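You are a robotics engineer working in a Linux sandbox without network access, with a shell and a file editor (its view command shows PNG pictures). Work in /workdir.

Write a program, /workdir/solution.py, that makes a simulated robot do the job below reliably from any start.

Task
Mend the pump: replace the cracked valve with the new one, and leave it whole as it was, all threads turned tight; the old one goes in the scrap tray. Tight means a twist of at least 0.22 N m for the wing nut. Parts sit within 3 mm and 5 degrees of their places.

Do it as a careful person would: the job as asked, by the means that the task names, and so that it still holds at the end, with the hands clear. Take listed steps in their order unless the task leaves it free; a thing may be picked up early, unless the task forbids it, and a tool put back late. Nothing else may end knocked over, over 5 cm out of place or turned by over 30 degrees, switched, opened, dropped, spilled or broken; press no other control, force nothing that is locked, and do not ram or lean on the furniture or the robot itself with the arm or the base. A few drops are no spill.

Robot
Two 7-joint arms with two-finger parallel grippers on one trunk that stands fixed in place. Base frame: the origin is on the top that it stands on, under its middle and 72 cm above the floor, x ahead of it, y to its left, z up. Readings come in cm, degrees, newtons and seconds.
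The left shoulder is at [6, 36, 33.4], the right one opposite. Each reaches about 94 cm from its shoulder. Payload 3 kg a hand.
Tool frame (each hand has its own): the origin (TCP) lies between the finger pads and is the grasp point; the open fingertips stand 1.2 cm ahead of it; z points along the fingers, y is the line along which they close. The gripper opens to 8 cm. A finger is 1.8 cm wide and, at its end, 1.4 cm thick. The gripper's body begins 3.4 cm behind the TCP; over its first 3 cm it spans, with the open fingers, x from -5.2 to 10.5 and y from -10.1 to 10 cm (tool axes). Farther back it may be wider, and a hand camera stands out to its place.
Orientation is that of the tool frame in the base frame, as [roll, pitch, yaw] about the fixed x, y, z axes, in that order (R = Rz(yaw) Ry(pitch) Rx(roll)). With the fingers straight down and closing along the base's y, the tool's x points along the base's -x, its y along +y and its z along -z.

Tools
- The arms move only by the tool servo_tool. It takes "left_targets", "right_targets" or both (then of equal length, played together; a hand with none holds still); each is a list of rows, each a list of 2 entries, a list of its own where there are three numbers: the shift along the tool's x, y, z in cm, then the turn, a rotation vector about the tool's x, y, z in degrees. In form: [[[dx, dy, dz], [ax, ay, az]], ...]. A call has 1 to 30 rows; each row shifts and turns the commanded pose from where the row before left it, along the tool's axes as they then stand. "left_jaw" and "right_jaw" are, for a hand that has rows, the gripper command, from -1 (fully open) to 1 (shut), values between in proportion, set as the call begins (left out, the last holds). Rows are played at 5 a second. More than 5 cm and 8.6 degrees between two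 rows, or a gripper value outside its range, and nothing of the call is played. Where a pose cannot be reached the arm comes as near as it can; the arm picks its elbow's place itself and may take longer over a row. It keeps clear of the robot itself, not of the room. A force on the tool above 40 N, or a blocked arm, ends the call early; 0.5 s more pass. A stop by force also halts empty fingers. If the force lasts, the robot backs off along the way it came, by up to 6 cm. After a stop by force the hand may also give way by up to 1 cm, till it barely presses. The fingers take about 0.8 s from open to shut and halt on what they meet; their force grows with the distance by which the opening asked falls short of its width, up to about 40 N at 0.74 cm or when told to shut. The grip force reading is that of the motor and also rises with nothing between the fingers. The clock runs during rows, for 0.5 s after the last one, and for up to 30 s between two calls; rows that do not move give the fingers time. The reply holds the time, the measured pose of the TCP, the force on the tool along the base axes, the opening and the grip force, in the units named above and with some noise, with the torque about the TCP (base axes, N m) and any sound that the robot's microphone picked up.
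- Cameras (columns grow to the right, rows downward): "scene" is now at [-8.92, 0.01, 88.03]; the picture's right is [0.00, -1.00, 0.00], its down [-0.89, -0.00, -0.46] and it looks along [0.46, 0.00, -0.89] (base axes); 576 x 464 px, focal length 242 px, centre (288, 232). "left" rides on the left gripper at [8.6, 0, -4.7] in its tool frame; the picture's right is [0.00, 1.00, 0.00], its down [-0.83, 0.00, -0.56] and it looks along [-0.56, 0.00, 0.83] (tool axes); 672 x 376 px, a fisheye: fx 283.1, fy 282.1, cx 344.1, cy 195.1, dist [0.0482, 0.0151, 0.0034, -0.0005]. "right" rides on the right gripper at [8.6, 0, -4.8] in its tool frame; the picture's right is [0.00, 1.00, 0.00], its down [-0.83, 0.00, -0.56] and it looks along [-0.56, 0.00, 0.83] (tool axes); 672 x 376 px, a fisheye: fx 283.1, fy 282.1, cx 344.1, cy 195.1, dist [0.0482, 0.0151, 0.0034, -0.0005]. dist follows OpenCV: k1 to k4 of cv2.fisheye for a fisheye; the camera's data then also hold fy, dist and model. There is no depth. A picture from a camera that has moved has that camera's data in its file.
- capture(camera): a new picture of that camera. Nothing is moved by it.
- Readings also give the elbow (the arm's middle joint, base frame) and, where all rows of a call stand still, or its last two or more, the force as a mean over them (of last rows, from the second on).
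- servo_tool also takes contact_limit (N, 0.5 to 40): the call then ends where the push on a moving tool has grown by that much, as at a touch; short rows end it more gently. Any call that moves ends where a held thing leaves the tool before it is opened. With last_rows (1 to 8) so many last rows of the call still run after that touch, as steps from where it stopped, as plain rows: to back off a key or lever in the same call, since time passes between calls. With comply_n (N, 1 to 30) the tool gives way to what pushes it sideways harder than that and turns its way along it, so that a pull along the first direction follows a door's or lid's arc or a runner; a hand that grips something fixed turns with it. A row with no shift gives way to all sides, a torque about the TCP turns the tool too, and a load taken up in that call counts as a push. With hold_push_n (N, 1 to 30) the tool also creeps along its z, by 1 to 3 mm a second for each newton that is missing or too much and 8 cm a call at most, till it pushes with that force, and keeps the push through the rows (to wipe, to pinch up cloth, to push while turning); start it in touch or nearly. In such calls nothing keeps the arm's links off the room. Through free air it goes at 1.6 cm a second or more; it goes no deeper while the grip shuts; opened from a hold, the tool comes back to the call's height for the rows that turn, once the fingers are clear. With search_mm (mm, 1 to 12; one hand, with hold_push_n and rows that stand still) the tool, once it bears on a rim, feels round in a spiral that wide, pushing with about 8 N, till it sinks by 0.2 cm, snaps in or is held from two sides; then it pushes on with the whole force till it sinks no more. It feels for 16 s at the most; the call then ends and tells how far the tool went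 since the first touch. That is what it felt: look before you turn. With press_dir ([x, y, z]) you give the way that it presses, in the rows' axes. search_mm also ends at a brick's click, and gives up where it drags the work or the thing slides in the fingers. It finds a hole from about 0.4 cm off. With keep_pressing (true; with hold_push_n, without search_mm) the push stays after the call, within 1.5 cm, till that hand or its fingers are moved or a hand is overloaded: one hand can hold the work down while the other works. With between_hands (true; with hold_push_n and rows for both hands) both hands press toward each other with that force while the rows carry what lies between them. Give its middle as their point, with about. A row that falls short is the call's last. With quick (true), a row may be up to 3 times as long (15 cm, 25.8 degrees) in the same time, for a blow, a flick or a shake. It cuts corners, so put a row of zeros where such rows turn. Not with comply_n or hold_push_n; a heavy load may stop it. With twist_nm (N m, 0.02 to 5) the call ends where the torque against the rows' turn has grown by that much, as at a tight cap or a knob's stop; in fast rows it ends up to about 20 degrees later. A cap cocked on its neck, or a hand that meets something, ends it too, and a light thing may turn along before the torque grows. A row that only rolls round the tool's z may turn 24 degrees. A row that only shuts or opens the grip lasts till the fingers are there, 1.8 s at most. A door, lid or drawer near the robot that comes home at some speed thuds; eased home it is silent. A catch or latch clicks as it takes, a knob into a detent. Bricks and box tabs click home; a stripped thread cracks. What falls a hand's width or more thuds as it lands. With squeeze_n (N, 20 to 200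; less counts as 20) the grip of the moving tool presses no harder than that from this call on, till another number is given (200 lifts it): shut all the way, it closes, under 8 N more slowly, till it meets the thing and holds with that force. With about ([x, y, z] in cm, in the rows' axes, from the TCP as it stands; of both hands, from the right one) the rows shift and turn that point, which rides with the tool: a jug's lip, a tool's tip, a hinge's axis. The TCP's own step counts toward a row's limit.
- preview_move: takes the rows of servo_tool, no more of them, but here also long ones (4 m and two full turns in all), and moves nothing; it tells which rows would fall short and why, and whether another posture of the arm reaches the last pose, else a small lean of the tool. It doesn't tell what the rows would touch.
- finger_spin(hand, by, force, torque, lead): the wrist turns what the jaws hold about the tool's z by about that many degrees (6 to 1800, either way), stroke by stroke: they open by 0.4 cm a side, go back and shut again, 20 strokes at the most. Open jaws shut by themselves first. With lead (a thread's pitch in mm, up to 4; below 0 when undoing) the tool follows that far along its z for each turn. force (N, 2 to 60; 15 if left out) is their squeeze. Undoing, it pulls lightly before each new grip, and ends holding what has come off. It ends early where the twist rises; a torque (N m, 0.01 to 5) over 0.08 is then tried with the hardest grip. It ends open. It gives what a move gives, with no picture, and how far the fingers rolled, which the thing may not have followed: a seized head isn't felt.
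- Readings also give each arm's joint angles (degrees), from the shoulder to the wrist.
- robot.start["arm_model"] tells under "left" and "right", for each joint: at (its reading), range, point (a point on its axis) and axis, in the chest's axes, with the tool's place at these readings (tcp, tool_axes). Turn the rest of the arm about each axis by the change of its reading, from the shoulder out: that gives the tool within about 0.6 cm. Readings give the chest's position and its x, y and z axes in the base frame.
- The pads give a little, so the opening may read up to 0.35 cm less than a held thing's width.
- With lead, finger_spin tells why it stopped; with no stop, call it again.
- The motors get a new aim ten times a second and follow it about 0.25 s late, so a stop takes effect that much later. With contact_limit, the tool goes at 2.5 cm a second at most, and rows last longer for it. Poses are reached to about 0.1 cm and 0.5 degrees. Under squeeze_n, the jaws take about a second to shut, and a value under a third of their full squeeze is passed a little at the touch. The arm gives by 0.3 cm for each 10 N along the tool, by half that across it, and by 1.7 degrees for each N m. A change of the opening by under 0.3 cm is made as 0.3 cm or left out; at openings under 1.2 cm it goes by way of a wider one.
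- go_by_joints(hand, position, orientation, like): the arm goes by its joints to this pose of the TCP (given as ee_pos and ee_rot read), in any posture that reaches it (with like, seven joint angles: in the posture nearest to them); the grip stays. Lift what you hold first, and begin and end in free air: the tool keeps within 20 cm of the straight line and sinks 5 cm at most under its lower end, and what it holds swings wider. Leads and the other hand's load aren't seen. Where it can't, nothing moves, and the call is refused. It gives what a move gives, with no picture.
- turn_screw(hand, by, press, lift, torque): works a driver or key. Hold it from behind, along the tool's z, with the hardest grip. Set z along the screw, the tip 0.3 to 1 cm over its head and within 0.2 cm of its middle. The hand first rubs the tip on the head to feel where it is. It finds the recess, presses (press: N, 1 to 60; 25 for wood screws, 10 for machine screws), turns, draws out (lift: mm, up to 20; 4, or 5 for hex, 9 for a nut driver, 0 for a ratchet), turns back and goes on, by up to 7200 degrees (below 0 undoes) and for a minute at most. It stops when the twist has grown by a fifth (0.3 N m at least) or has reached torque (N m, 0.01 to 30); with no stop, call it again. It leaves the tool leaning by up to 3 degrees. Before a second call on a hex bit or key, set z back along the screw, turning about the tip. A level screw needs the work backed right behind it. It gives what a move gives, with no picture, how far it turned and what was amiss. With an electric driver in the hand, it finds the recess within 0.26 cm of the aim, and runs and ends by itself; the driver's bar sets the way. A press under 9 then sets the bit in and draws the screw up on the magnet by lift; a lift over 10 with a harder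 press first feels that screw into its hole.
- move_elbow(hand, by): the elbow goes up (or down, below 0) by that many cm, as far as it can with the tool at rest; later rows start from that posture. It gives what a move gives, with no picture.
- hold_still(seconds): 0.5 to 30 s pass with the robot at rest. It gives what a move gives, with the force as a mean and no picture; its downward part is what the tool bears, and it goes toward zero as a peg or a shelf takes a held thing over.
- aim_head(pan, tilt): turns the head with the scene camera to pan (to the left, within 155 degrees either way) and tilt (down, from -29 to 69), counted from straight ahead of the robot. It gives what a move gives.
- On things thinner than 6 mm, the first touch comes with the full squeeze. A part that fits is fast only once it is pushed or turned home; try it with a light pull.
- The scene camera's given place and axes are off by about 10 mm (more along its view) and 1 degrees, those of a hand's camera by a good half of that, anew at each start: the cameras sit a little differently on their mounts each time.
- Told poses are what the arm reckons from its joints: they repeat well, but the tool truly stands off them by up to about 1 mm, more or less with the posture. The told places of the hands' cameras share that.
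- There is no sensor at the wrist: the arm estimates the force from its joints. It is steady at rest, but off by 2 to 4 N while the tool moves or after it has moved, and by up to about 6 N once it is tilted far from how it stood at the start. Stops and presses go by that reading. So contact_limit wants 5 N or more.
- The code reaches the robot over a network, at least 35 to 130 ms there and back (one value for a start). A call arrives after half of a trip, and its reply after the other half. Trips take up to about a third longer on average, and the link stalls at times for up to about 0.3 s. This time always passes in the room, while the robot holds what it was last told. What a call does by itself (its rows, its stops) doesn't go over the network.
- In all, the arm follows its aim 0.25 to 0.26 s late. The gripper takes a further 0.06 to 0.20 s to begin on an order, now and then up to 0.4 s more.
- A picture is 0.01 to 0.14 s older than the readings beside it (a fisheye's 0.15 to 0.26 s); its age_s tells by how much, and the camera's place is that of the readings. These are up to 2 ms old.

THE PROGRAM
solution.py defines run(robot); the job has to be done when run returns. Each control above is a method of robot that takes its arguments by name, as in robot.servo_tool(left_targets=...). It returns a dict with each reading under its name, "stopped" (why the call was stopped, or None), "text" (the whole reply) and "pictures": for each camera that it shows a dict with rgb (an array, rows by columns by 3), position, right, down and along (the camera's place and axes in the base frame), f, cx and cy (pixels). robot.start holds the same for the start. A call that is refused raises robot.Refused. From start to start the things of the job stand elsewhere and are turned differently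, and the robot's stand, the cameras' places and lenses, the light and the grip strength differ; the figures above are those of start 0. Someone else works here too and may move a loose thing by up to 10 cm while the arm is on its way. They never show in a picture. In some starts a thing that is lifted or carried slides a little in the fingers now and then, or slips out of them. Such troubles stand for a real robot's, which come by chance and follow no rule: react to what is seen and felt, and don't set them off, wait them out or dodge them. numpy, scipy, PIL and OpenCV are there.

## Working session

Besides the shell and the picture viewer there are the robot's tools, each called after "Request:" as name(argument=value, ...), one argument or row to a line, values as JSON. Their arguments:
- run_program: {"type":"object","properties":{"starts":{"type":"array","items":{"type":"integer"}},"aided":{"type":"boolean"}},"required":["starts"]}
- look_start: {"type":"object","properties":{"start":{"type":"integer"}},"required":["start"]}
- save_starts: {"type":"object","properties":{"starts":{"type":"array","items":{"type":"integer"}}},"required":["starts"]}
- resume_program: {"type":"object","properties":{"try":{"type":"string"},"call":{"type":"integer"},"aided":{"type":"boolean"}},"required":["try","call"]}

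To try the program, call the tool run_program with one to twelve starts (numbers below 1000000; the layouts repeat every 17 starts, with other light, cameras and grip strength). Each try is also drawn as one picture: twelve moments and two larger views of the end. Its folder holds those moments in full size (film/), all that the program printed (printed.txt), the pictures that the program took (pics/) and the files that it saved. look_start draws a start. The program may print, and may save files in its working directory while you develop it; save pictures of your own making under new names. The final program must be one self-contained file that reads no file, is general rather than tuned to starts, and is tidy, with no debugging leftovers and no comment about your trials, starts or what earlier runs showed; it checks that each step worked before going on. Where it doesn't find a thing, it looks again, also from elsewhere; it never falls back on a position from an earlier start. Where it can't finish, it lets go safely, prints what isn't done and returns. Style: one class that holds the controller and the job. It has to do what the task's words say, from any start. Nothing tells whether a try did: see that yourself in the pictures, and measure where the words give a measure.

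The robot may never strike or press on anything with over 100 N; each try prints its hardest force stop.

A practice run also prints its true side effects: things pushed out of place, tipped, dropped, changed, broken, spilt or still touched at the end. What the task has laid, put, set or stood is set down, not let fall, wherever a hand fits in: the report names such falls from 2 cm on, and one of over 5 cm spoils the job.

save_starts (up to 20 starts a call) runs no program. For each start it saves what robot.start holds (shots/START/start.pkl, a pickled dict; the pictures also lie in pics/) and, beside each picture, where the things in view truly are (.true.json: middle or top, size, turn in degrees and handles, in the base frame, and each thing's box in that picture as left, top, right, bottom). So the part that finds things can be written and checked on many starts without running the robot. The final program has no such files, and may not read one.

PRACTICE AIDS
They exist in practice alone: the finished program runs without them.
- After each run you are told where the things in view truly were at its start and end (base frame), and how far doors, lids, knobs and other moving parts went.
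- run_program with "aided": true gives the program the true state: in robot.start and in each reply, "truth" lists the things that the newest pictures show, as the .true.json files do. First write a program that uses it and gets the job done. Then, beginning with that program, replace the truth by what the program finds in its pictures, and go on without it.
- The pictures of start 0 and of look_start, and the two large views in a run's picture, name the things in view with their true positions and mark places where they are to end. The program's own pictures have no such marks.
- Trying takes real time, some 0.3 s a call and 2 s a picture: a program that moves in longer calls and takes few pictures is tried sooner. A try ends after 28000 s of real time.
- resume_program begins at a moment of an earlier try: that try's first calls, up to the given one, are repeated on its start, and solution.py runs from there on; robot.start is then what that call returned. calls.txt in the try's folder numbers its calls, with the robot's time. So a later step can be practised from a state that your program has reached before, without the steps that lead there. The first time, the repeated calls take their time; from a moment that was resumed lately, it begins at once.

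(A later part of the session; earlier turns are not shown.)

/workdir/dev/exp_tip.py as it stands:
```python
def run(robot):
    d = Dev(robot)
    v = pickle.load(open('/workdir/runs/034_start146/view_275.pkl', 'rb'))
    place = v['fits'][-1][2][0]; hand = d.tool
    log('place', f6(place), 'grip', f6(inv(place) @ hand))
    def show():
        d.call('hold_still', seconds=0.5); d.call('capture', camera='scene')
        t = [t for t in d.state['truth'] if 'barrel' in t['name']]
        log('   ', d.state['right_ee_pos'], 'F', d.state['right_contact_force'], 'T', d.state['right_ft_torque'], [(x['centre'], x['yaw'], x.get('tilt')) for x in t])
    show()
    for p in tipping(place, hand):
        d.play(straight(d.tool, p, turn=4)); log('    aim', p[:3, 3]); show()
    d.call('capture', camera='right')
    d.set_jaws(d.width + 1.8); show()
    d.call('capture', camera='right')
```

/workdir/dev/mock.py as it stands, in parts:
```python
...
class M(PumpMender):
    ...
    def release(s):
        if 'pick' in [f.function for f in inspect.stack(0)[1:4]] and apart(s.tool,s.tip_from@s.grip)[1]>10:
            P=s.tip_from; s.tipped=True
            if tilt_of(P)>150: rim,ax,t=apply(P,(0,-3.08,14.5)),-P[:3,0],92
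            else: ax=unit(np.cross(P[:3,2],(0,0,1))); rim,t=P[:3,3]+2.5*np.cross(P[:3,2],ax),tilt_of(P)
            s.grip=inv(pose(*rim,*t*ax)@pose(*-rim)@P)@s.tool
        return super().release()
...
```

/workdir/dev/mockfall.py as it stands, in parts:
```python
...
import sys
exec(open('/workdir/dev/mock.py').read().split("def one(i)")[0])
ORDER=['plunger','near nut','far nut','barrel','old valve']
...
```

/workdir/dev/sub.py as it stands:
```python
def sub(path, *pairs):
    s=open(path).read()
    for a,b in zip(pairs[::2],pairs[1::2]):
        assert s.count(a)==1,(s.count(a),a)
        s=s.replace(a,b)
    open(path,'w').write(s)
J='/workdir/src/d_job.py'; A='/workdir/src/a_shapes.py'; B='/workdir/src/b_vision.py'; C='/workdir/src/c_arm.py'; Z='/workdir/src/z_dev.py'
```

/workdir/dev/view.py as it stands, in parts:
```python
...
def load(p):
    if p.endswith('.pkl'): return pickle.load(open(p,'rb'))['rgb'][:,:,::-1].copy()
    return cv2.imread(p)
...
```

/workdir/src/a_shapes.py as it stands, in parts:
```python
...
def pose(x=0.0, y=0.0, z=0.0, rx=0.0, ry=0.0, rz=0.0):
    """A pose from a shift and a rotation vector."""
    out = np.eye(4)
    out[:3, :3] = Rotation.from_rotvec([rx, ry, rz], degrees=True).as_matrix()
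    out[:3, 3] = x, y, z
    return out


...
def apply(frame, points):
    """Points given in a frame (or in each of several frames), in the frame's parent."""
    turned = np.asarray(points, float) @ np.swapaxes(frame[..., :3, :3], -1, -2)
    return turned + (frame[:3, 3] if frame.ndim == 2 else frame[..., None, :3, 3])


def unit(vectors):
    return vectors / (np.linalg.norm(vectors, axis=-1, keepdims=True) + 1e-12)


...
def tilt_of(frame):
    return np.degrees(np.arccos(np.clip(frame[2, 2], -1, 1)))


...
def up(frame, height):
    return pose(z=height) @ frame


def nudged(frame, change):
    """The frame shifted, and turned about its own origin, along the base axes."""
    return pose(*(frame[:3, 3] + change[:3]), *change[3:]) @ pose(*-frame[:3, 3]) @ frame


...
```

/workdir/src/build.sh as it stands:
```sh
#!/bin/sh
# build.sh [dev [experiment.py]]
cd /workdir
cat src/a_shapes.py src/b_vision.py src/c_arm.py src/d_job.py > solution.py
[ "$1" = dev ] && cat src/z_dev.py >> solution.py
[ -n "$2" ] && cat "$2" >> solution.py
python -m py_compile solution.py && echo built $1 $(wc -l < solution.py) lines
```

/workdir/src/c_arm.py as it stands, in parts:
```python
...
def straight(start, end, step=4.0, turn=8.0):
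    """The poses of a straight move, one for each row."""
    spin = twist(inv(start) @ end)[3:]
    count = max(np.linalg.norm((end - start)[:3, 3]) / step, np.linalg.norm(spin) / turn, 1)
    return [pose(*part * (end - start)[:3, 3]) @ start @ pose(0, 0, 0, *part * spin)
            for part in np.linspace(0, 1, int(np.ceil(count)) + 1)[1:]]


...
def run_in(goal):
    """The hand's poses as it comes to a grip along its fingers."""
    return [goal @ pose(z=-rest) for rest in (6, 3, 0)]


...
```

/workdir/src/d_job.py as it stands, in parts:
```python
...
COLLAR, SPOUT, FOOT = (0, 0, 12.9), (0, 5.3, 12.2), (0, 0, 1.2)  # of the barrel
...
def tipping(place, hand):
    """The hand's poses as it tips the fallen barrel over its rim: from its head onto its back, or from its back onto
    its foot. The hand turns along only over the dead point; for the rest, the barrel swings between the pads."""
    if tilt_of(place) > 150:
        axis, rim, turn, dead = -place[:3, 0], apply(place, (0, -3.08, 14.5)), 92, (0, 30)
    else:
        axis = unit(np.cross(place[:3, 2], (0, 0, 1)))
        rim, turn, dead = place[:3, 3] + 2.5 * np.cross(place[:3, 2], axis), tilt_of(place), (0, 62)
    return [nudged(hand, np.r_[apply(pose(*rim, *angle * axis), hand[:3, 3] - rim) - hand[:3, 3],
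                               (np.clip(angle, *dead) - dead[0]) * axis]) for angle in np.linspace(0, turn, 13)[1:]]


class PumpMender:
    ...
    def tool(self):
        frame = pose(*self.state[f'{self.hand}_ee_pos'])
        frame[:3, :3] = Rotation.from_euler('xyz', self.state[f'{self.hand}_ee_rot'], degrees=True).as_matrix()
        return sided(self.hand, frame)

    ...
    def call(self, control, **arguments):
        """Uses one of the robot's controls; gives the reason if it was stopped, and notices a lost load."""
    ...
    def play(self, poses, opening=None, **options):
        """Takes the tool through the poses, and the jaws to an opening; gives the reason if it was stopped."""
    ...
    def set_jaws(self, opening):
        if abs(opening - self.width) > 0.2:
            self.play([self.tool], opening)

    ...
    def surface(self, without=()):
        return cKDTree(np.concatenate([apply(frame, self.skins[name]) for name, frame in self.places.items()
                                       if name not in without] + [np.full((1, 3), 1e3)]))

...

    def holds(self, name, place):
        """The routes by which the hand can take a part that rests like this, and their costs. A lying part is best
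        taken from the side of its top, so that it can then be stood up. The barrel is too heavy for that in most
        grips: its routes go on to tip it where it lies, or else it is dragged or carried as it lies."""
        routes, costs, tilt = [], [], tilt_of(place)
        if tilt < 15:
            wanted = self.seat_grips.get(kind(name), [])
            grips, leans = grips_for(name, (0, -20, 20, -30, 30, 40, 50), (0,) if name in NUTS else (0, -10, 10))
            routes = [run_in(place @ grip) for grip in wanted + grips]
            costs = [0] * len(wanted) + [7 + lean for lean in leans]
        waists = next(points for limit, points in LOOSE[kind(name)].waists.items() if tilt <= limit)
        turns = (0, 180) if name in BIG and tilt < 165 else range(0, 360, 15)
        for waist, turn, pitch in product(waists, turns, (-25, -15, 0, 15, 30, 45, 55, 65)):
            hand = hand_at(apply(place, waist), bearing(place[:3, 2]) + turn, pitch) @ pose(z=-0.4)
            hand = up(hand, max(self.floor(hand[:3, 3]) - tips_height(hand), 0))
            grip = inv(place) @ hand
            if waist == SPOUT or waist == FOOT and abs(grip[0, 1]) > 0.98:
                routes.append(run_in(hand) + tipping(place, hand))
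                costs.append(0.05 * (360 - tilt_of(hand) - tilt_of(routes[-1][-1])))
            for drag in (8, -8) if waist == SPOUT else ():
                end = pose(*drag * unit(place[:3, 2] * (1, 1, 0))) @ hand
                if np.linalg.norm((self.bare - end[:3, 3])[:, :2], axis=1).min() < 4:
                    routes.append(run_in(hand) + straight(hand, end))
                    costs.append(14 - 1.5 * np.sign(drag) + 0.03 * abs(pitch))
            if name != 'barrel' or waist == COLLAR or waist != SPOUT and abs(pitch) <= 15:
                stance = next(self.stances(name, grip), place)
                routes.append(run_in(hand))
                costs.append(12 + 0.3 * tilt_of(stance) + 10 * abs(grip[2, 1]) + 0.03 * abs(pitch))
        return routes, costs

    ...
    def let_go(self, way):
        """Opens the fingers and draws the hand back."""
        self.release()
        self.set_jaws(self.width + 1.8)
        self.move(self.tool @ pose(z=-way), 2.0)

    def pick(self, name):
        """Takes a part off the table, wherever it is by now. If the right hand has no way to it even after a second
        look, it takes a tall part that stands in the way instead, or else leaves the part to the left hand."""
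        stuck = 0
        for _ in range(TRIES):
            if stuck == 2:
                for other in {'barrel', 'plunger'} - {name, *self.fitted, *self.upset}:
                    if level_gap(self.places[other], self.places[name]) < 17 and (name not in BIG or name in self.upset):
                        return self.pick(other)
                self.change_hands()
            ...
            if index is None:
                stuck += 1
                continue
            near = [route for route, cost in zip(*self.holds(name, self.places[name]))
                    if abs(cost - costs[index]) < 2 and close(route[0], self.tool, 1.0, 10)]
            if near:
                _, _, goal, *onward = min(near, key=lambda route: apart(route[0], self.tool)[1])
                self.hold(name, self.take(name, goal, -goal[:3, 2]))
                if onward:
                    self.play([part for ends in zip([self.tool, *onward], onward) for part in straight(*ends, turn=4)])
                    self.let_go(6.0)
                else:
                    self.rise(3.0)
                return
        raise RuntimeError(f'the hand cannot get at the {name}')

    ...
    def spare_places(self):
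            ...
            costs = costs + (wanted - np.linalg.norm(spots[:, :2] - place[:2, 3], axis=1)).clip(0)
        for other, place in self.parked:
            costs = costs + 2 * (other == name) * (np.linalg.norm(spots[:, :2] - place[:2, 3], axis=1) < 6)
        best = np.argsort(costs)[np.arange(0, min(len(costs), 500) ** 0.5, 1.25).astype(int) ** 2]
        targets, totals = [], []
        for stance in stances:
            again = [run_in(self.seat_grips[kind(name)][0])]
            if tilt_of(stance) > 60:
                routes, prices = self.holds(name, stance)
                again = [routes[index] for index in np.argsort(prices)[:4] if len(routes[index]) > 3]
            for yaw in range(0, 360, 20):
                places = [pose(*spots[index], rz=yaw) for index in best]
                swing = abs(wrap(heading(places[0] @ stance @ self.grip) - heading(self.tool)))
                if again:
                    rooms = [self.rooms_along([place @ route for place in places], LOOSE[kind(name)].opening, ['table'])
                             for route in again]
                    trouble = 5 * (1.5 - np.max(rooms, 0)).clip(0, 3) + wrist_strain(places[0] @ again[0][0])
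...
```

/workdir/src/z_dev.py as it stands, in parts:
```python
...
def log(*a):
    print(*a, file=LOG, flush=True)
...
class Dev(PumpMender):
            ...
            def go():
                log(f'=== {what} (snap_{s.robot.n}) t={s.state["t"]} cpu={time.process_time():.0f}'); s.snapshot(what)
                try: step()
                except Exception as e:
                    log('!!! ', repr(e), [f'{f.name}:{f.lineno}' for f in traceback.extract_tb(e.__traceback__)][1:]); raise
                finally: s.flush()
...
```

```bash
cd /workdir && grep -v "^#" runs/036_start146/log.txt | cut -c1-170; ls runs/036_start146/pics | tail -8
```

```text
place [ 42.87   2.61   2.77 -14.39 116.03 120.76] grip [ -0.1    5.63  12.34  77.44 101.95 -42.9 ]
    [41.73, 14.73, 8.75] F [-0.5, -2.3, 1.8] T [0.15, -0.37, 0.17] [([42.5, 9.9, 6.0], 9.0, 88)]
    aim [41.72 13.56 10.2 ]
    [41.67, 13.53, 10.12] F [-0.2, -1.2, -6.7] T [0.06, 0.07, 0.06] [([42.4, 9.0, 6.9], 9.0, 82)]
    aim [41.69 12.21 11.5 ]
    [41.66, 12.25, 11.48] F [-1.4, -0.6, -5.9] T [-0.03, -0.11, 0.0] [([42.4, 8.2, 7.7], 8.0, 75)]
    aim [41.66 10.71 12.61]
    [41.66, 10.7, 12.57] F [-0.5, -0.2, -6.8] T [-0.03, -0.04, -0.04] [([42.5, 7.2, 8.3], 8.0, 68)]
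    aim [41.62  9.08 13.52]
    [41.65, 9.04, 13.52] F [-0.2, -0.2, -6.9] T [-0.1, 0.06, -0.02] [([42.4, 6.1, 8.8], 7.0, 60)]
    aim [41.59  7.34 14.22]
    [41.56, 7.39, 14.28] F [1.5, -1.1, -6.5] T [0.1, 0.21, -0.07] [([42.4, 5.0, 9.2], 7.0, 53)]
    aim [41.55  5.54 14.69]
    [41.55, 5.44, 14.63] F [-0.3, -0.1, -5.6] T [-0.21, 0.06, 0.02] [([42.4, 3.8, 9.3], 6.0, 46)]
    aim [41.51  3.68 14.93]
    [41.48, 3.7, 14.96] F [1.2, 0.3, -6.1] T [-0.23, 0.04, 0.04] [([42.3, 2.7, 9.5], 5.0, 39)]
    aim [41.47  1.82 14.93]
    [41.54, 1.82, 14.93] F [1.7, 0.2, -5.8] T [-0.21, 0.21, 0.24] [([42.4, 1.5, 9.4], 4.0, 33)]
    aim [41.43 -0.04 14.69]
    [41.39, 0.04, 14.64] F [0.7, -1.1, -5.7] T [-0.17, 0.1, 0.08] [([42.3, 0.0, 9.1], 3.0, 29)]
    aim [41.39 -1.84 14.22]
    [41.38, -1.9, 14.45] F [0.4, 1.2, 1.1] T [-0.1, -0.05, 0.16] [([42.2, -1.8, 8.9], 3.0, 29)]
    aim [41.36 -3.58 13.53]
    [41.42, -3.59, 14.16] F [0.2, -1.6, 18.2] T [0.16, 0.3, 0.17] [([42.3, -2.9, 8.7], 2.0, 22)]
    aim [41.32 -5.21 12.62]
    [41.5, -4.06, 13.98] F [0.8, -0.3, -5.0] T [-0.17, 0.21, 0.13] [([42.3, -3.3, 8.6], 1.0, 21)]
    [41.49, -4.06, 13.98] F [0.4, 0.1, 1.1] T [0.0, 0.12, 0.15] [([43.7, 9.3, 5.9], 19.0, 87)]
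364_scene.json
364_scene.png
365_right.json
365_right.png
368_scene.json
368_scene.png
369_right.json
369_right.png
```

```bash
cd /workdir && python - <<'E'
exec(open('dev/sub.py').read())
sub(J,
'''    its foot. The hand turns along only over the dead point; for the rest, the barrel swings between the pads."""
    if tilt_of(place) > 150:
        axis, rim, turn, dead = -place[:3, 0], apply(place, (0, -3.08, 14.5)), 92, (0, 30)
    else:
        axis = unit(np.cross(place[:3, 2], (0, 0, 1)))
        rim, turn, dead = place[:3, 3] + 2.5 * np.cross(place[:3, 2], axis), tilt_of(place), (0, 62)
    return [nudged(hand, np.r_[apply(pose(*rim, *angle * axis), hand[:3, 3] - rim) - hand[:3, 3],
                               (np.clip(angle, *dead) - dead[0]) * axis]) for angle in np.linspace(0, turn, 13)[1:]]
''',
'''    its foot, where it bears down a little so that the rim does not slide. The hand turns along only till the dead
    point is passed; for the rest, the barrel swings between the pads."""
    if tilt_of(place) > 150:
        axis, rim, turn, dead, press = -place[:3, 0], apply(place, (0, -3.08, 14.5)), 92, 30, 0.0
    else:
        axis, rim, turn, dead, press = unit(np.cross(place[:3, 2], (0, 0, 1))), place[:3, 3] * (1, 1, 0), 87, 62, 0.4
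    arm = hand[:3, 3] - rim
    return [up(nudged(hand, np.r_[apply(pose(0, 0, 0, *angle * axis), arm) - arm, min(angle, dead) * axis]),
               -np.interp(angle, (0, 45, 72, turn), (0, press, press, 0))) for angle in np.linspace(0, turn, 13)[1:]]
''')
E
src/build.sh dev dev/exp_tip.py
```

```text
built dev 1695 lines
```

Request:
resume_program(
  try="runs/034_start146",
  call=279,
  aided=true,
)

```text
start 146: the program ran to its end; ended at 595 s after 43 calls; force stops 1, the hardest at 40 N; side effects: gp body is still touched; picture: runs/037_start146/film.png
truly, at the start (base frame, cm): new valve middle [16.0, -5.0, 1.1], turned 63.0 degrees; pump barrel middle [8.9, 15.0, 12.6], turned -90.0 degrees; pump plunger middle [12.0, 15.0, 17.9], turned -90.0 degrees; wing nut middle [12.0, 21.4, 20.1], turned -90.0 degrees; wing nut middle [12.0, 8.6, 20.1], turned -90.0 degrees; scrap top [4.0, -21.0, 0.4], turned 0.0 degrees; leaflet middle [36.2, 51.4, 13.3], turned -78.0 degrees
truly, at the end (base frame, cm): new valve middle [11.9, 15.1, 6.1], turned -91.0 degrees; pump barrel middle [41.1, -5.0, 8.0], turned -2.0 degrees; pump plunger middle [36.0, -21.1, 8.1], turned -100.0 degrees; wing nut middle [37.2, 0.5, 1.2], turned 29.0 degrees; cracked valve middle [2.3, -19.7, 1.5], turned -90.0 degrees; scrap top [4.0, -21.0, 0.4], turned 0.0 degrees; scrap tray middle [4.0, -21.0, 1.1], turned 0.0 degrees
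```

```bash
cd /workdir && grep -v "^#" runs/037_start146/log.txt | cut -c1-170
```

```text
place [ 42.87   2.61   2.77 -14.39 116.03 120.76] grip [ -0.1    5.63  12.34  77.44 101.95 -42.9 ]
    [41.73, 14.73, 8.75] F [-0.5, -2.3, 1.8] T [0.15, -0.37, 0.17] [([42.5, 9.9, 6.0], 9.0, 88)]
    aim [41.71 13.53 10.14]
    [41.64, 13.48, 10.05] F [-0.3, -0.8, -7.6] T [0.05, 0.11, 0.05] [([42.4, 9.0, 6.8], 8.0, 82)]
    aim [41.69 12.15 11.37]
    [41.7, 12.19, 11.36] F [-0.6, -0.3, -5.8] T [0.01, -0.11, 0.0] [([42.5, 8.1, 7.6], 9.0, 75)]
    aim [41.65 10.63 12.42]
    [41.71, 10.68, 12.44] F [-0.4, -0.5, -6.8] T [0.01, -0.06, -0.05] [([42.5, 7.1, 8.2], 8.0, 68)]
    aim [41.62  8.97 13.26]
    [41.58, 8.92, 13.29] F [-0.3, -0.3, -6.9] T [-0.06, 0.06, -0.05] [([42.4, 5.9, 8.6], 7.0, 61)]
    aim [41.58  7.22 13.89]
    [41.62, 7.2, 13.88] F [1.6, -1.3, -6.2] T [0.08, 0.22, -0.08] [([42.4, 4.8, 8.9], 6.0, 54)]
    aim [41.55  5.39 14.29]
    [41.5, 5.37, 14.26] F [0.7, -0.6, -6.2] T [-0.12, 0.15, 0.06] [([42.3, 3.7, 9.0], 6.0, 46)]
    aim [41.51  3.51 14.5 ]
    [41.55, 3.51, 14.5] F [1.1, -0.3, -6.2] T [-0.07, 0.02, 0.0] [([42.4, 2.5, 9.1], 5.0, 40)]
    aim [41.47  1.63 14.49]
    [41.49, 1.64, 14.54] F [1.9, 0.8, -2.8] T [-0.15, 0.13, 0.22] [([42.3, 1.2, 9.0], 4.0, 33)]
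    aim [41.43 -0.25 14.25]
    [41.4, -0.25, 14.47] F [0.5, 1.0, 3.9] T [0.03, 0.22, 0.16] [([42.1, -0.2, 8.9], 3.0, 28)]
    aim [41.39 -2.07 13.78]
    [41.43, -2.16, 14.14] F [-2.2, -0.6, 13.4] T [0.16, 0.07, 0.18] [([42.1, -1.4, 8.7], 1.0, 22)]
    aim [41.35 -3.82 13.27]
    [41.52, -3.79, 13.7] F [1.1, 0.1, 24.2] T [0.07, 0.21, 0.16] [([42.2, -2.4, 8.4], 0.0, 15)]
    aim [41.32 -5.47 12.54]
    [41.23, -5.54, 12.48] F [0.7, 0.9, 0.5] T [-0.03, 0.17, 0.07] [([42.0, -3.6, 8.4], 0.0, 11)]
    [41.23, -5.54, 12.58] F [1.7, -0.3, 0.8] T [0.02, 0.29, 0.11] [([41.1, -5.0, 8.0], -2.0, 11)]
```

```bash
cd /workdir && python - <<'E'
exec(open('dev/sub.py').read())
sub(J,
'''    its foot, where it bears down a little so that the rim does not slide. The hand turns along only till the dead
    point is passed; for the rest, the barrel swings between the pads."""
    if tilt_of(place) > 150:
        axis, rim, turn, dead, press = -place[:3, 0], apply(place, (0, -3.08, 14.5)), 92, 30, 0.0
    else:
        axis, rim, turn, dead, press = unit(np.cross(place[:3, 2], (0, 0, 1))), place[:3, 3] * (1, 1, 0), 87, 62, 0.4
    arm = hand[:3, 3] - rim
    return [up(nudged(hand, np.r_[apply(pose(0, 0, 0, *angle * axis), arm) - arm, min(angle, dead) * axis]),
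               -np.interp(angle, (0, 45, 72, turn), (0, press, press, 0))) for angle in np.linspace(0, turn, 13)[1:]]
''',
'''    its foot. The hand turns along only till the dead point is passed; then the barrel swings between the pads."""
    if tilt_of(place) > 150:
        axis, rim, turn, dead = -place[:3, 0], apply(place, (0, -3.08, 14.5)), 92, 30
    else:
        axis, rim, turn, dead = unit(np.cross(place[:3, 2], (0, 0, 1))), apply(place, (0, 0, 0.15)) * (1, 1, 0), 87, 62
    arm = hand[:3, 3] - rim
    return [nudged(hand, np.r_[apply(pose(0, 0, 0, *angle * axis), arm) - arm, min(angle, dead) * axis])
            for angle in np.linspace(0, turn, 13)[1:]]
''')
E
cat > dev/exp_tip.py <<'E'
def run(robot):
    d = Dev(robot)
    v = pickle.load(open('/workdir/runs/034_start146/view_275.pkl', 'rb'))
    place = v['fits'][-1][2][0]; hand = d.tool
    def show():
        d.call('hold_still', seconds=0.5); d.call('capture', camera='scene')
        t = [t for t in d.state['truth'] if 'barrel' in t['name']]
        log('   ', d.state['right_ee_pos'], 'F', d.state['right_contact_force'], 'T', d.state['right_ft_torque'], [(x['centre'], x['yaw'], x.get('tilt')) for x in t])
    show()
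    onward = tipping(place, hand)
    poses = [part for ends in zip([d.tool, *onward], onward) for part in straight(*ends, 0.7, 4)]
    k = len(poses) * 5 // 12
    d.play(poses[:k]); log('aim', poses[k - 1][:3, 3], len(poses)); show()
    d.play(poses[k:], hold_push_n=6, press_dir=(-d.tool[2, :3]).tolist()); log('aim', poses[-1][:3, 3]); show()
    d.call('capture', camera='right')
    d.set_jaws(d.width + 1.8); show()
    d.play(straight(d.tool, d.tool @ pose(z=-4), 2)); show()
    d.call('capture', camera='right')
E
src/build.sh dev dev/exp_tip.py
```

```text
built dev 1697 lines
```

Request:
resume_program(
  try="runs/034_start146",
  call=279,
  aided=true,
)

```text
start 146: the program ran to its end; ended at 580 s after 16 calls; force stops 0; side effects: none; picture: runs/038_start146/film.png
truly, at the start (base frame, cm): new valve middle [16.0, -5.0, 1.1], turned 63.0 degrees; pump barrel middle [8.9, 15.0, 12.6], turned -90.0 degrees; pump plunger middle [12.0, 15.0, 17.9], turned -90.0 degrees; wing nut middle [12.0, 21.4, 20.1], turned -90.0 degrees; wing nut middle [12.0, 8.6, 20.1], turned -90.0 degrees; scrap top [4.0, -21.0, 0.4], turned 0.0 degrees; leaflet middle [36.2, 51.4, 13.3], turned -78.0 degrees
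truly, at the end (base frame, cm):
```

```bash
cd /workdir && cut -c1-330 runs/038_start146/log.txt
```

```text
    [41.73, 14.73, 8.75] F [-0.4, -2.2, 1.8] T [0.14, -0.38, 0.18] [([42.5, 9.9, 6.0], 9.0, 88)]
#207 567.0 <module><_run_code<_run_module_as_main 15  p[41.59, 7.19, 14.11] r[-179.8, 6.2, -90.8] F[-0.5, -0.3, -6.6] Tz-0.01 w1.69 g28.0 q[ 46  17   4 129   5  29 -44]  
aim [41.58  7.25 14.12] 36
    [41.56, 7.16, 14.07] F [0.8, -1.0, -6.0] T [0.05, 0.1, -0.01] [([42.4, 4.8, 9.1], 7.0, 54)]
#210 573.1 <module><_run_code<_run_module_as_main 21 {'hold_push_n': 6, 'press_dir': [0.10799935570602286, 0.003470234469335906, 0.9941449072644347]} p[41.46, -6.01, 13.25] r[-179.8, 32.8, -91.2] F[1.6, 0.7, 6.2] Tz0.24 w1.69 g28.0 q[  10    7   30  147   79   21 -124]  
aim [41.32 -5.32 12.39]
    [41.45, -6.02, 13.25] F [1.6, 0.6, 6.1] T [0.06, 0.18, 0.22] [([42.3, -3.2, 8.4], -2.0, 10)]
#214 576.6 set_jaws<<module><_run_code 1 {'right_jaw': 0.13} p[41.49, -6.08, 13.37] r[-179.6, 32.1, -91.2] F[3.2, -0.2, 1.4] Tz0.13 w3.56 g1.5 q[  10    7   30  147   78   21 -122]  
    [41.48, -6.1, 13.37] F [1.6, -0.1, 1.3] T [0.03, 0.26, 0.15] [([44.3, 27.8, 6.9], 11.0, 147)]
#217 578.9 <module><_run_code<_run_module_as_main 2  p[41.28, -8.08, 16.25] r[-179.8, 32.4, -91.0] F[1.4, 0.1, 0.3] Tz0.12 w3.46 g0.0 q[   9   -1   28  151   73   27 -118]  
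    [41.27, -8.04, 16.25] F [1.4, 0.2, 0.3] T [-0.12, 0.15, 0.14] []
```

```bash
cd /workdir && ls runs/038_start146/pics runs/038_start146/film | tr '\n' ' ' | cut -c1-900; python - <<'E'
from PIL import Image
import glob
f=sorted(glob.glob('/workdir/runs/038_start146/pics/*_right.png'))[-2:]
g=sorted(glob.glob('/workdir/runs/038_start146/film/*'))
print(f,[Image.open(x).size for x in g[:2]])
E
```

```text
runs/038_start146/film: 00_560s.png 01_563s.png 02_563s.png 03_568s.png 04_568s.png 05_574s.png 06_574s.png 07_578s.png 08_578s.png 09_580s.png 10_580s.png 11_580s.png  runs/038_start146/pics: 329_scene.json 329_scene.png 332_scene.json 332_scene.png 335_scene.json 335_scene.png 336_right.json 336_right.png 339_scene.json 339_scene.png 342_scene.json 342_scene.png 343_right.json 343_right.png 
['/workdir/runs/038_start146/pics/336_right.png', '/workdir/runs/038_start146/pics/343_right.png'] [(640, 400), (640, 400)]
```

View /workdir/runs/038_start146/film.png

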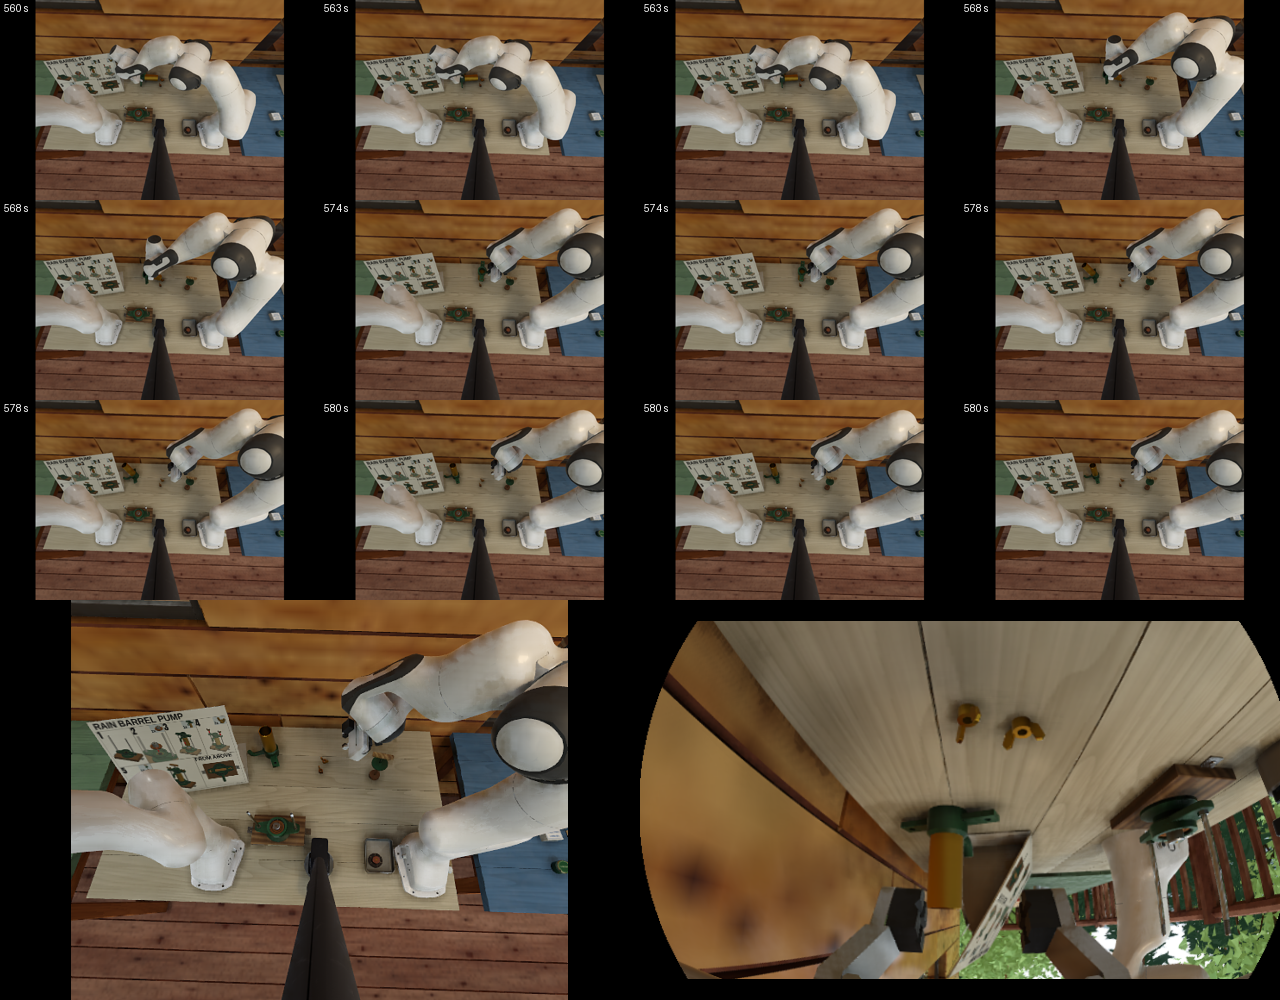

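View /workdir/runs/038_start146/pics/336_right.png

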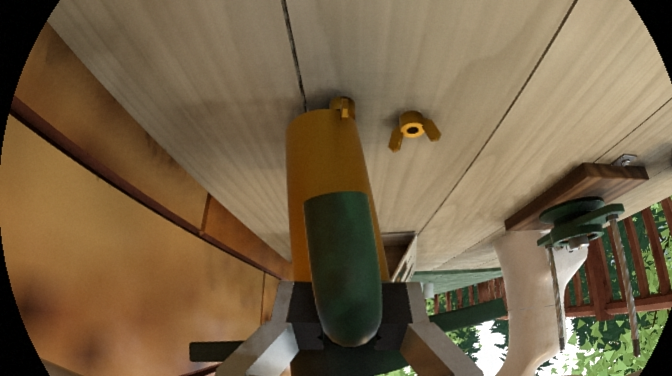

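```bash
cd /workdir && python - <<'E'
exec(open('dev/sub.py').read())
sub(J,
'''    its foot. The hand turns along only till the dead point is passed; then the barrel swings between the pads."""''',
'''    its foot; and the barrel's pose after that. The hand turns along only till the dead point is passed; then the
    barrel swings between the pads."""''',
'''    return [nudged(hand, np.r_[apply(pose(0, 0, 0, *angle * axis), arm) - arm, min(angle, dead) * axis])
            for angle in np.linspace(0, turn, 13)[1:]]
''',
'''    return [nudged(hand, np.r_[apply(pose(0, 0, 0, *angle * axis), arm) - arm, min(angle, dead) * axis])
            for angle in np.linspace(0, turn, 13)[1:]], pose(*rim, *turn * axis) @ pose(*-rim) @ place
''',
'''        routes, costs, tilt = [], [], tilt_of(place)
''',
'''        def offer(onward, end, cost):
            if others.query(apply(end, self.skins[name]))[0].min() > 1.2:
                routes.append(run_in(hand) + onward)
                costs.append(cost)

        routes, costs, tilt, others = [], [], tilt_of(place), self.surface([name])
''',
'''                routes.append(run_in(hand) + tipping(place, hand))
                costs.append(0.05 * (360 - tilt_of(hand) - tilt_of(routes[-1][-1])))
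            for drag in (8, -8) if waist == SPOUT else ():
                end = pose(*drag * unit(place[:3, 2] * (1, 1, 0))) @ hand
                if np.linalg.norm((self.bare - end[:3, 3])[:, :2], axis=1).min() < 4:
                    routes.append(run_in(hand) + straight(hand, end))
                    costs.append(14 - 1.5 * np.sign(drag) + 0.03 * abs(pitch))
''',
'''                arc, end = tipping(place, hand)
                offer(arc, end, 0.05 * (360 - tilt_of(hand) - tilt_of(arc[-1])))
            for drag in (8, -8) if waist == SPOUT else ():
                shift = pose(*drag * unit(place[:3, 2] * (1, 1, 0)))
                if np.linalg.norm((self.bare - (shift @ hand)[:3, 3])[:, :2], axis=1).min() < 4:
                    offer(straight(hand, shift @ hand), shift @ place, 14 - 1.5 * np.sign(drag) + 0.03 * abs(pitch))
''')
E
cat > dev/exp_tip.py <<'E'
def run(robot):
    d = Dev(robot)
    v = pickle.load(open('/workdir/runs/034_start146/view_275.pkl', 'rb'))
    place = v['fits'][-1][2][0]
    def show():
        d.call('hold_still', seconds=0.5); d.call('capture', camera='scene')
        t = [t for t in d.state['truth'] if 'barrel' in t['name']]
        log('   ', d.state['right_ee_pos'], 'F', d.state['right_contact_force'], 'T', d.state['right_ft_torque'], [(x['centre'], x['yaw'], x.get('tilt')) for x in t])
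    d.play(straight(d.tool, pose(y=7) @ d.tool)); place = pose(y=7) @ place; show()
    onward = tipping(place, d.tool)[0]
    poses = [part for ends in zip([d.tool, *onward], onward) for part in straight(*ends, turn=4)]
    d.play(poses); log('aim', poses[-1][:3, 3], len(poses)); show()
    d.set_jaws(d.width + 1.8); show()
    d.play(straight(d.tool, d.tool @ pose(z=-6), 2)); show()
    d.call('capture', camera='right')
E
src/build.sh dev dev/exp_tip.py
```

```text
built dev 1699 lines
```

Request:
resume_program(
  try="runs/034_start146",
  call=279,
  aided=true,
)

```text
start 146: the program ran to its end; ended at 576 s after 13 calls; force stops 0; side effects: none; picture: runs/039_start146/film.png
truly, at the start (base frame, cm): new valve middle [16.0, -5.0, 1.1], turned 63.0 degrees; pump barrel middle [8.9, 15.0, 12.6], turned -90.0 degrees; pump plunger middle [12.0, 15.0, 17.9], turned -90.0 degrees; wing nut middle [12.0, 21.4, 20.1], turned -90.0 degrees; wing nut middle [12.0, 8.6, 20.1], turned -90.0 degrees; scrap top [4.0, -21.0, 0.4], turned 0.0 degrees; leaflet middle [36.2, 51.4, 13.3], turned -78.0 degrees
truly, at the end (base frame, cm): new valve middle [11.9, 15.1, 6.1], turned -91.0 degrees; pump barrel middle [43.4, 1.4, 7.3], turned -1.0 degrees; pump plunger middle [36.0, -21.1, 8.1], turned -100.0 degrees; wing nut middle [42.1, -0.9, 1.2], turned 83.0 degrees; wing nut middle [37.2, 0.5, 1.2], turned 29.0 degrees; cracked valve middle [2.3, -19.7, 1.5], turned -90.0 degrees; scrap top [4.0, -21.0, 0.4], turned 0.0 degrees
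```

```bash
cd /workdir && grep -v "^#" runs/039_start146/log.txt | cut -c1-200
```

```text
    [41.7, 21.66, 8.67] F [-2.3, -2.6, -0.6] T [-0.13, -0.12, 0.14] [([42.4, 16.7, 6.1], 8.0, 90)]
aim [41.29  1.75 12.31] 20
    [41.55, 1.48, 13.31] F [-0.6, -8.6, 22.6] T [0.21, 0.09, 0.09] [([42.3, 3.0, 8.1], 0.0, 13)]
    [41.55, 1.42, 13.4] F [1.1, 0.4, 1.1] T [-0.08, 0.1, 0.1] [([42.3, 2.0, 7.7], -2.0, 10)]
    [41.16, -1.32, 17.31] F [0.8, -0.4, 0.5] T [0.0, 0.08, 0.15] [([43.5, 1.3, 7.2], -1.0, 1)]
```

```bash
cd /workdir && python - <<'E'
exec(open('dev/sub.py').read())
sub('dev/exp_tip.py',
'''for part in straight(*ends, turn=4)]
    d.play(poses); log('aim', poses[-1][:3, 3], len(poses)); show()
''','''for part in straight(*ends, 0.7, 4)]
    k = len(poses) * 4 // 12
    d.play(poses[:k]); log('aim', poses[k - 1][:3, 3], len(poses)); show()
    d.play(poses[k:], hold_push_n=6, press_dir=(-d.tool[2, :3]).tolist()); log('aim', poses[-1][:3, 3]); show()
''')
E
src/build.sh dev dev/exp_tip.py
```

```text
built dev 1701 lines
```

Request:
resume_program(
  try="runs/034_start146",
  call=279,
  aided=true,
)

```text
start 146: the program ran to its end; ended at 582 s after 16 calls; force stops 0; side effects: none; picture: runs/040_start146/film.png
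truly, at the start (base frame, cm): new valve middle [16.0, -5.0, 1.1], turned 63.0 degrees; pump barrel middle [8.9, 15.0, 12.6], turned -90.0 degrees; pump plunger middle [12.0, 15.0, 17.9], turned -90.0 degrees; wing nut middle [12.0, 21.4, 20.1], turned -90.0 degrees; wing nut middle [12.0, 8.6, 20.1], turned -90.0 degrees; scrap top [4.0, -21.0, 0.4], turned 0.0 degrees; leaflet middle [36.2, 51.4, 13.3], turned -78.0 degrees
truly, at the end (base frame, cm): new valve middle [11.9, 15.1, 6.1], turned -91.0 degrees; pump barrel middle [42.9, 2.6, 7.3], turned -12.0 degrees; pump plunger middle [36.0, -21.1, 8.1], turned -100.0 degrees; wing nut middle [42.1, -0.9, 1.2], turned 83.0 degrees; wing nut middle [37.2, 0.5, 1.2], turned 29.0 degrees; cracked valve middle [2.3, -19.7, 1.5], turned -90.0 degrees; scrap top [4.0, -21.0, 0.4], turned 0.0 degrees
```

```bash
cd /workdir && grep -v "^#" runs/040_start146/log.txt | cut -c1-200
```

```text
    [41.7, 21.7, 8.68] F [-1.9, -2.2, -0.3] T [0.02, -0.11, 0.14] [([42.4, 16.8, 6.1], 8.0, 90)]
aim [41.58 16.   13.37] 36
    [41.64, 16.06, 13.33] F [1.0, -0.9, -5.9] T [0.06, 0.12, -0.1] [([42.4, 12.9, 8.7], 7.0, 62)]
aim [41.28  1.74 12.35]
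    [41.55, 1.08, 12.66] F [2.5, -1.3, 6.7] T [0.32, 0.28, 0.11] [([42.3, 3.4, 7.6], -1.0, 9)]
    [41.57, 1.0, 12.73] F [1.5, -0.3, 1.6] T [-0.04, 0.11, 0.1] [([42.7, 2.6, 7.3], -10.0, 2)]
    [41.36, -1.99, 17.26] F [1.7, 0.9, 0.6] T [-0.07, 0.13, 0.13] [([42.8, 2.6, 7.3], -12.0, 0)]
```

```bash
cd /workdir && python - <<'E'
exec(open('dev/sub.py').read())
sub(J,
'''                if onward:
                    self.play([part for ends in zip([self.tool, *onward], onward) for part in straight(*ends, turn=4)])
                    self.let_go(6.0)
                else:
''','''                if onward:
                    self.lead(onward)
                else:
''',
'''    def pick(self, name):
''','''    def lead(self, poses):
        """Drags or tips the held barrel, and lets go. Where that stands it up, the hand bears down on it from a
        third of the way on, so that its rim does not slide."""
        rising = poses[-1][2, 3] > self.tool[2, 3] + 1
        poses = [part for ends in zip([self.tool, *poses], poses) for part in straight(*ends, 0.7, 4)]
        plain = len(poses) // 3 if rising else len(poses)
        if not self.play(poses[:plain]):
            self.play(poses[plain:], hold_push_n=6, press_dir=(-self.tool[2, :3]).tolist())
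        self.let_go(6.0)

    def pick(self, name):
''')
s=open('dev/mock.py').read()
s=s.replace("if 'pick' in [f.function for f in inspect.stack(0)[1:4]]","if 'lead' in [f.function for f in inspect.stack(0)[1:4]]")
open('dev/mock.py','w').write(s)
E
src/build.sh dev; export OMP_NUM_THREADS=1 && timeout 570 python dev/mockfall.py barrel 18 2>&1 | cut -c1-190
```

```text
built dev 1693 lines
ok barrel 0 rest (70, 129) at [ 20. -20.] top -75 ['0'] 41s
ok barrel 1 rest (70, -129) at [ 30. -18.] top 62 ['0'] 19s
ok barrel 2 rest (87, 15) at [14. -5.] top 62 ['87', 'T0'] 37s
ok barrel 3 rest (87, -15) at [ 19. -26.] top 66 ['87', 'T0'] 39s
ok barrel 4 rest (87, 0) at [ 30. -11.] top -99 ['87', '87', '87', '!'] 131s
FAIL barrel 5 rest (180, 0) at [26.  1.] top 96 ['180', '180', '180', '180', '180', '!', '180', '180', '180', '180', '180'] the barrel does not stay where it is put | 
ok barrel 6 rest (70, 129) at [ 17. -17.] top 43 ['0'] 18s
ok barrel 7 rest (70, -129) at [20.  4.] top -171 ['0'] 19s
ok barrel 8 rest (87, 15) at [25.  3.] top 51 ['87', 'T0'] 37s
ok barrel 9 rest (87, -15) at [25. -3.] top -120 ['87', 'T0'] 37s
FAIL barrel 10 rest (87, 0) at [ 31. -22.] top -152 ['!'] the hand cannot get at the barrel |  best room -0.7 |  best room -0.7 |  best room -0.7 |  best room -0.7 |  best ro
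ok barrel 11 rest (180, 0) at [  1. -24.] top -116 ['180', '180', '180', '180', '180', '!', 'T88', '87', 'T0'] 137s
ok barrel 12 rest (70, 129) at [  6. -17.] top -7 ['0'] 21s
ok barrel 13 rest (70, -129) at [  8. -27.] top -109 ['70', '0'] 44s
ok barrel 14 rest (87, 15) at [28. -6.] top 107 ['87', 'T0'] 32s
ok barrel 15 rest (87, -15) at [ 23. -17.] top 75 ['!'] 17s
FAIL barrel 16 rest (87, 0) at [11. -6.] top -82 ['!'] the hand cannot get at the barrel |  best room -0.9 |  best room -0.9 |  best room -2.2 |  best room -0.9 |  best ro
FAIL barrel 17 rest (180, 0) at [ 27. -24.] top 111 ['180', '180', '180', '180', '180', '!', '180', '180', '180', '180', '180'] the barrel does not stay where it is put | 
```

```bash
cd /workdir && export OMP_NUM_THREADS=1 && timeout 570 python dev/mockfall.py barrel 5 17 -v 2>&1 | grep -v "survey" | cut -c1-150 | head -40
```

```text
   pick       None      [37.8 15.1 13.7] yaw 111->111 lean [0. 0.] room 1.8 q [ 56.  18.   2. 115.  -1.  47. -52.] t 18 cpu 0.4
   pick       None      [ 44.2 -14.4  13.7] yaw 51->51 lean [0. 0.] room 1.8 q [ 29.  -6.   0. 148.   0.  38. -21.] t 32 cpu 0.7
   put_aside  barrel    [43.6 -9.4 13.7] yaw 65->65 lean [ 0. -0.] room 4.0 q [ 46.   0. -11. 145.   0.  35. -30.] t 25 cpu 1.3
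   pick       None      [43.6 -9.4 13.7] yaw 66->66 lean [0. 0.] room 1.8 q [ 46.  -2. -11. 144.  -1.  38. -31.] t 31 cpu 0.5
   put_aside  barrel    [44.  -9.6 13.7] yaw 106->106 lean [0. 0.] room 3.2 q [ 46.   1. -11. 144.   0.  35. -72.] t 38 cpu 1.3
   pick       None      [44.  -9.6 13.7] yaw 81->81 lean [ 0. -0.] room 1.8 q [ 46.  -2. -11. 144.  -1.  38. -46.] t 45 cpu 0.3
   put_aside  barrel    [45.4  9.6 13.7] yaw 121->121 lean [0. 0.] room 2.6 q [ 51.  20.  -2. 115.   1.  44. -72.] t 51 cpu 2.2
   pick       None      [45.4  9.6 13.7] yaw 63->63 lean [0. 0.] room 1.8 q [ 59.  19. -10. 115.   4.  47. -17.] t 59 cpu 0.8
   put_aside  barrel    [45.5 -2.9 13.7] yaw 123->123 lean [ 0. -0.] room 2.6 q [ 46.   8.  -6. 134.   1.  38. -84.] t 66 cpu 1.6
   pick       None      [45.5 -2.9 13.7] yaw 118->118 lean [0. 0.] room 1.8 q [ 46.   6.  -6. 133.   1.  41. -79.] t 72 cpu 0.7
   put_aside  barrel    [44.5 -8.9 13.7] yaw 130->130 lean [ 0. -0.] room 4.0 q [ 33.   2.   2. 143.  -0.  36. -95.] t 39 cpu 1.4
   put_aside  barrel    [44.4 -9.4 13.7] yaw 58->58 lean [0. 0.] room 3.7 q [ 47.   1. -12. 143.   0.  36. -24.] t 79 cpu 1.5
   pick       None      [44.4 -9.4 13.7] yaw 66->66 lean [0. 0.] room 1.8 q [ 35.  -1.  -0. 143.  -0.  39. -31.] t 89 cpu 0.5
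   pick       None      [44.5 -8.9 13.7] yaw 93->93 lean [-0. -0.] room 1.8 q [ 33.  -1.   2. 142.   0.  39. -58.] t 46 cpu 0.8
   put_aside  barrel    [45.5 10.1 13.7] yaw 126->126 lean [-0. -0.] room 2.8 q [ 40.  21.  10. 114.  -5.  45. -73.] t 96 cpu 2.1
   pick       None      [45.5 10.1 13.7] yaw 128->128 lean [-0.  0.] room 1.8 q [ 39.  20.  11. 114.  -5.  47. -76.] t 102 cpu 0.6
   put_aside  barrel    [45.2 -3.5 13.7] yaw 48->48 lean [ 0. -0.] room 3.6 q [ 41.   7.  -2. 135.   0.  38.  -9.] t 109 cpu 1.3
   pick       None      [45.2 -3.5 13.7] yaw 49->49 lean [0. 0.] room 1.8 q [ 42.   5.  -2. 135.   0.  40. -10.] t 116 cpu 0.7
   put_aside  barrel    [44.5  2.7 13.7] yaw 89->89 lean [ 0. -0.] room 2.4 q [ 41.  12.   4. 128.  -1.  40. -43.] t 122 cpu 2.0
   pick       None      [44.5  2.7 13.7] yaw 90->90 lean [0. 0.] room 1.8 q [ 41.  10.   4. 127.  -1.  43. -44.] t 128 cpu 0.6
   put_aside  barrel    [48.5 -3.7 13.7] yaw 113->113 lean [-0. -0.] room 4.0 q [ 33.  11.   4. 130.  -1.  39. -75.] t 52 cpu 1.0
   put_aside  barrel    [45.2  9.5 13.7] yaw 50->50 lean [ 0. -0.] room 3.5 q [ 49.  20.   0. 116.  -0.  44.  -0.] t 135 cpu 2.5
   pick       None      [48.5 -3.7 13.7] yaw 43->43 lean [0. 0.] room 1.8 q [ 38.   8.  -1. 130.   0.  42.  -6.] t 60 cpu 0.9
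   pick       None      [45.2  9.5 13.7] yaw 124->124 lean [-0.  0.] room 1.8 q [ 40.  18.  10. 115.  -4.  47. -72.] t 143 cpu 0.7
   put_aside  barrel    [ 39.8 -15.5  13.7] yaw 84->84 lean [ 0. -0.] room 3.3 q [ 30. -10.   1. 157.   0.  33. -53.] t 150 cpu 1.5
   put_aside  barrel    [48.   3.6 13.7] yaw 103->103 lean [ 0. -0.] room 2.9 q [ 36.  17.   8. 121.  -3.  42. -58.] t 66 cpu 1.7
   pick       None      [48.   3.6 13.7] yaw 98->98 lean [-0.  0.] room 1.8 q [ 36.  15.   7. 121.  -3.  45. -52.] t 73 cpu 0.3
   put_aside  barrel    [44.  -7.4 13.7] yaw 98->98 lean [ 0. -0.] room 3.6 q [ 31.   2.   6. 142.  -0.  36. -60.] t 79 cpu 1.1
   pick       None      [44.  -7.4 13.7] yaw 81->81 lean [ 0. -0.] room 1.8 q [ 31.  -0.   6. 141.   0.  39. -44.] t 85 cpu 0.3
   put_aside  barrel    [47.8  4.5 13.7] yaw 101->101 lean [-0. -0.] room 2.3 q [ 35.  18.  10. 120.  -4.  43. -54.] t 91 cpu 1.3
   pick       None      [47.8  4.5 13.7] yaw 99->99 lean [-0.  0.] room 1.8 q [ 44.  16.  -0. 119.   0.  45. -55.] t 102 cpu 0.3
   put_aside  barrel    [51.4 -9.6 13.7] yaw 39->39 lean [ 0. -0.] room 3.4 q [ 43.  10. -12. 132.   3.  39. -11.] t 108 cpu 1.2
   pick       None      [51.4 -9.6 13.7] yaw 47->47 lean [0. 0.] room 1.8 q [ 42.   7. -12. 131.   2.  41. -18.] t 115 cpu 0.5
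   put_aside  barrel    [49.4 -3.6 13.7] yaw 47->47 lean [0. 0.] room 4.0 q [ 46.  12.  -9. 129.   3.  40. -12.] t 121 cpu 1.0
   pick       None      [49.4 -3.6 13.7] yaw 102->102 lean [ 0. -0.] room 1.8 q [ 42.  10.  -5. 128.   1.  42. -66.] t 128 cpu 0.8
   put_aside  barrel    [42.4 -8.6 13.7] yaw 102->102 lean [0. 0.] room 3.7 q [ 42.  -1.  -5. 146.  -0.  35. -64.] t 134 cpu 1.0
   pick       None      [42.4 -8.6 13.7] yaw 68->68 lean [0. 0.] room 1.8 q [ 41.  -3.  -4. 145.  -0.  38. -31.] t 141 cpu 0.7
   put_aside  barrel    [ 47.4 -14.6  13.7] yaw 68->68 lean [0. 0.] room 4.0 q [ 36.   1.  -9. 144.   0.  36. -41.] t 147 cpu 1.1
   pick       None      [ 47.4 -14.6  13.7] yaw 58->58 lean [0. 0.] room 1.8 q [ 36.  -2.  -9. 143.  -0.  39. -31.] t 153 cpu 0.5
   put_aside  barrel    [43.4  0.4 13.7] yaw 58->58 lean [0. 0.] room 2.4 q [ 46.   9.  -1. 133.   0.  38. -14.] t 160 cpu 1.3
```

```bash
cd /workdir && python - <<'E'
exec(open('dev/sub.py').read())
sub(J,
'''    def holds(self, name, place):''','''    def holds(self, name, place, margin=1.2):''',
'''        grips: its routes go on to tip it where it lies, or else it is dragged or carried as it lies."""''',
'''        grips: its routes go on to tip or drag it, if it then has this margin; or else it is carried as it lies."""''',
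'''[0].min() > 1.2:''','''[0].min() >= margin:''',
'''routes, prices = self.holds(name, stance)''','''routes, prices = self.holds(name, stance, margin=0)''')
E
src/build.sh dev; export OMP_NUM_THREADS=1 && timeout 570 python dev/mockfall.py barrel 4 5 10 11 15 16 17 20 21 22 23 2>&1 | cut -c1-190
```

```text
built dev 1693 lines
ok barrel 4 rest (87, 0) at [ 30. -11.] top -99 ['87', '87', '87', '!'] 131s
ok barrel 5 rest (180, 0) at [26.  1.] top 96 ['180', '180', '180', '180', 'T88', '!', '87', '87', 'T0'] 134s
FAIL barrel 10 rest (87, 0) at [ 31. -22.] top -152 ['!'] the hand cannot get at the barrel |  best room -0.7 |  best room -0.7 |  best room -0.7 |  best room -0.7 |  best ro
ok barrel 11 rest (180, 0) at [  1. -24.] top -116 ['180', '180', '180', '180', '180', '!', 'T88', '87', 'T0'] 137s
ok barrel 15 rest (87, -15) at [ 23. -17.] top 75 ['!'] 17s
FAIL barrel 16 rest (87, 0) at [11. -6.] top -82 ['!'] the hand cannot get at the barrel |  best room -0.9 |  best room -0.9 |  best room -2.2 |  best room -0.9 |  best ro
FAIL barrel 17 rest (180, 0) at [ 27. -24.] top 111 ['180', '180', '180', '180', '180', '!', '180', '180', '180', '180', '180'] the barrel does not stay where it is put | 
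ok barrel 20 rest (87, 15) at [ 25. -23.] top 179 ['87', 'T0'] 34s
FAIL barrel 21 rest (87, -15) at [ 32. -22.] top -143 ['!'] the hand cannot get at the barrel |  best room -0.5 |  best room -0.5 |  best room -0.5 |  best room -0.5 |  best ro
FAIL barrel 22 rest (87, 0) at [18. -7.] top -72 ['!'] the hand cannot get at the barrel |  best room -2.2 |  best room -2.2 |  best room 0.6 |  best room -2.2 |  best roo
FAIL barrel 23 rest (180, 0) at [22. -6.] top -44 ['180', '180', '180', '180', '180', '!', '180', '180', 'T88', '87', '87'] the barrel does not stay where it is put | 
```

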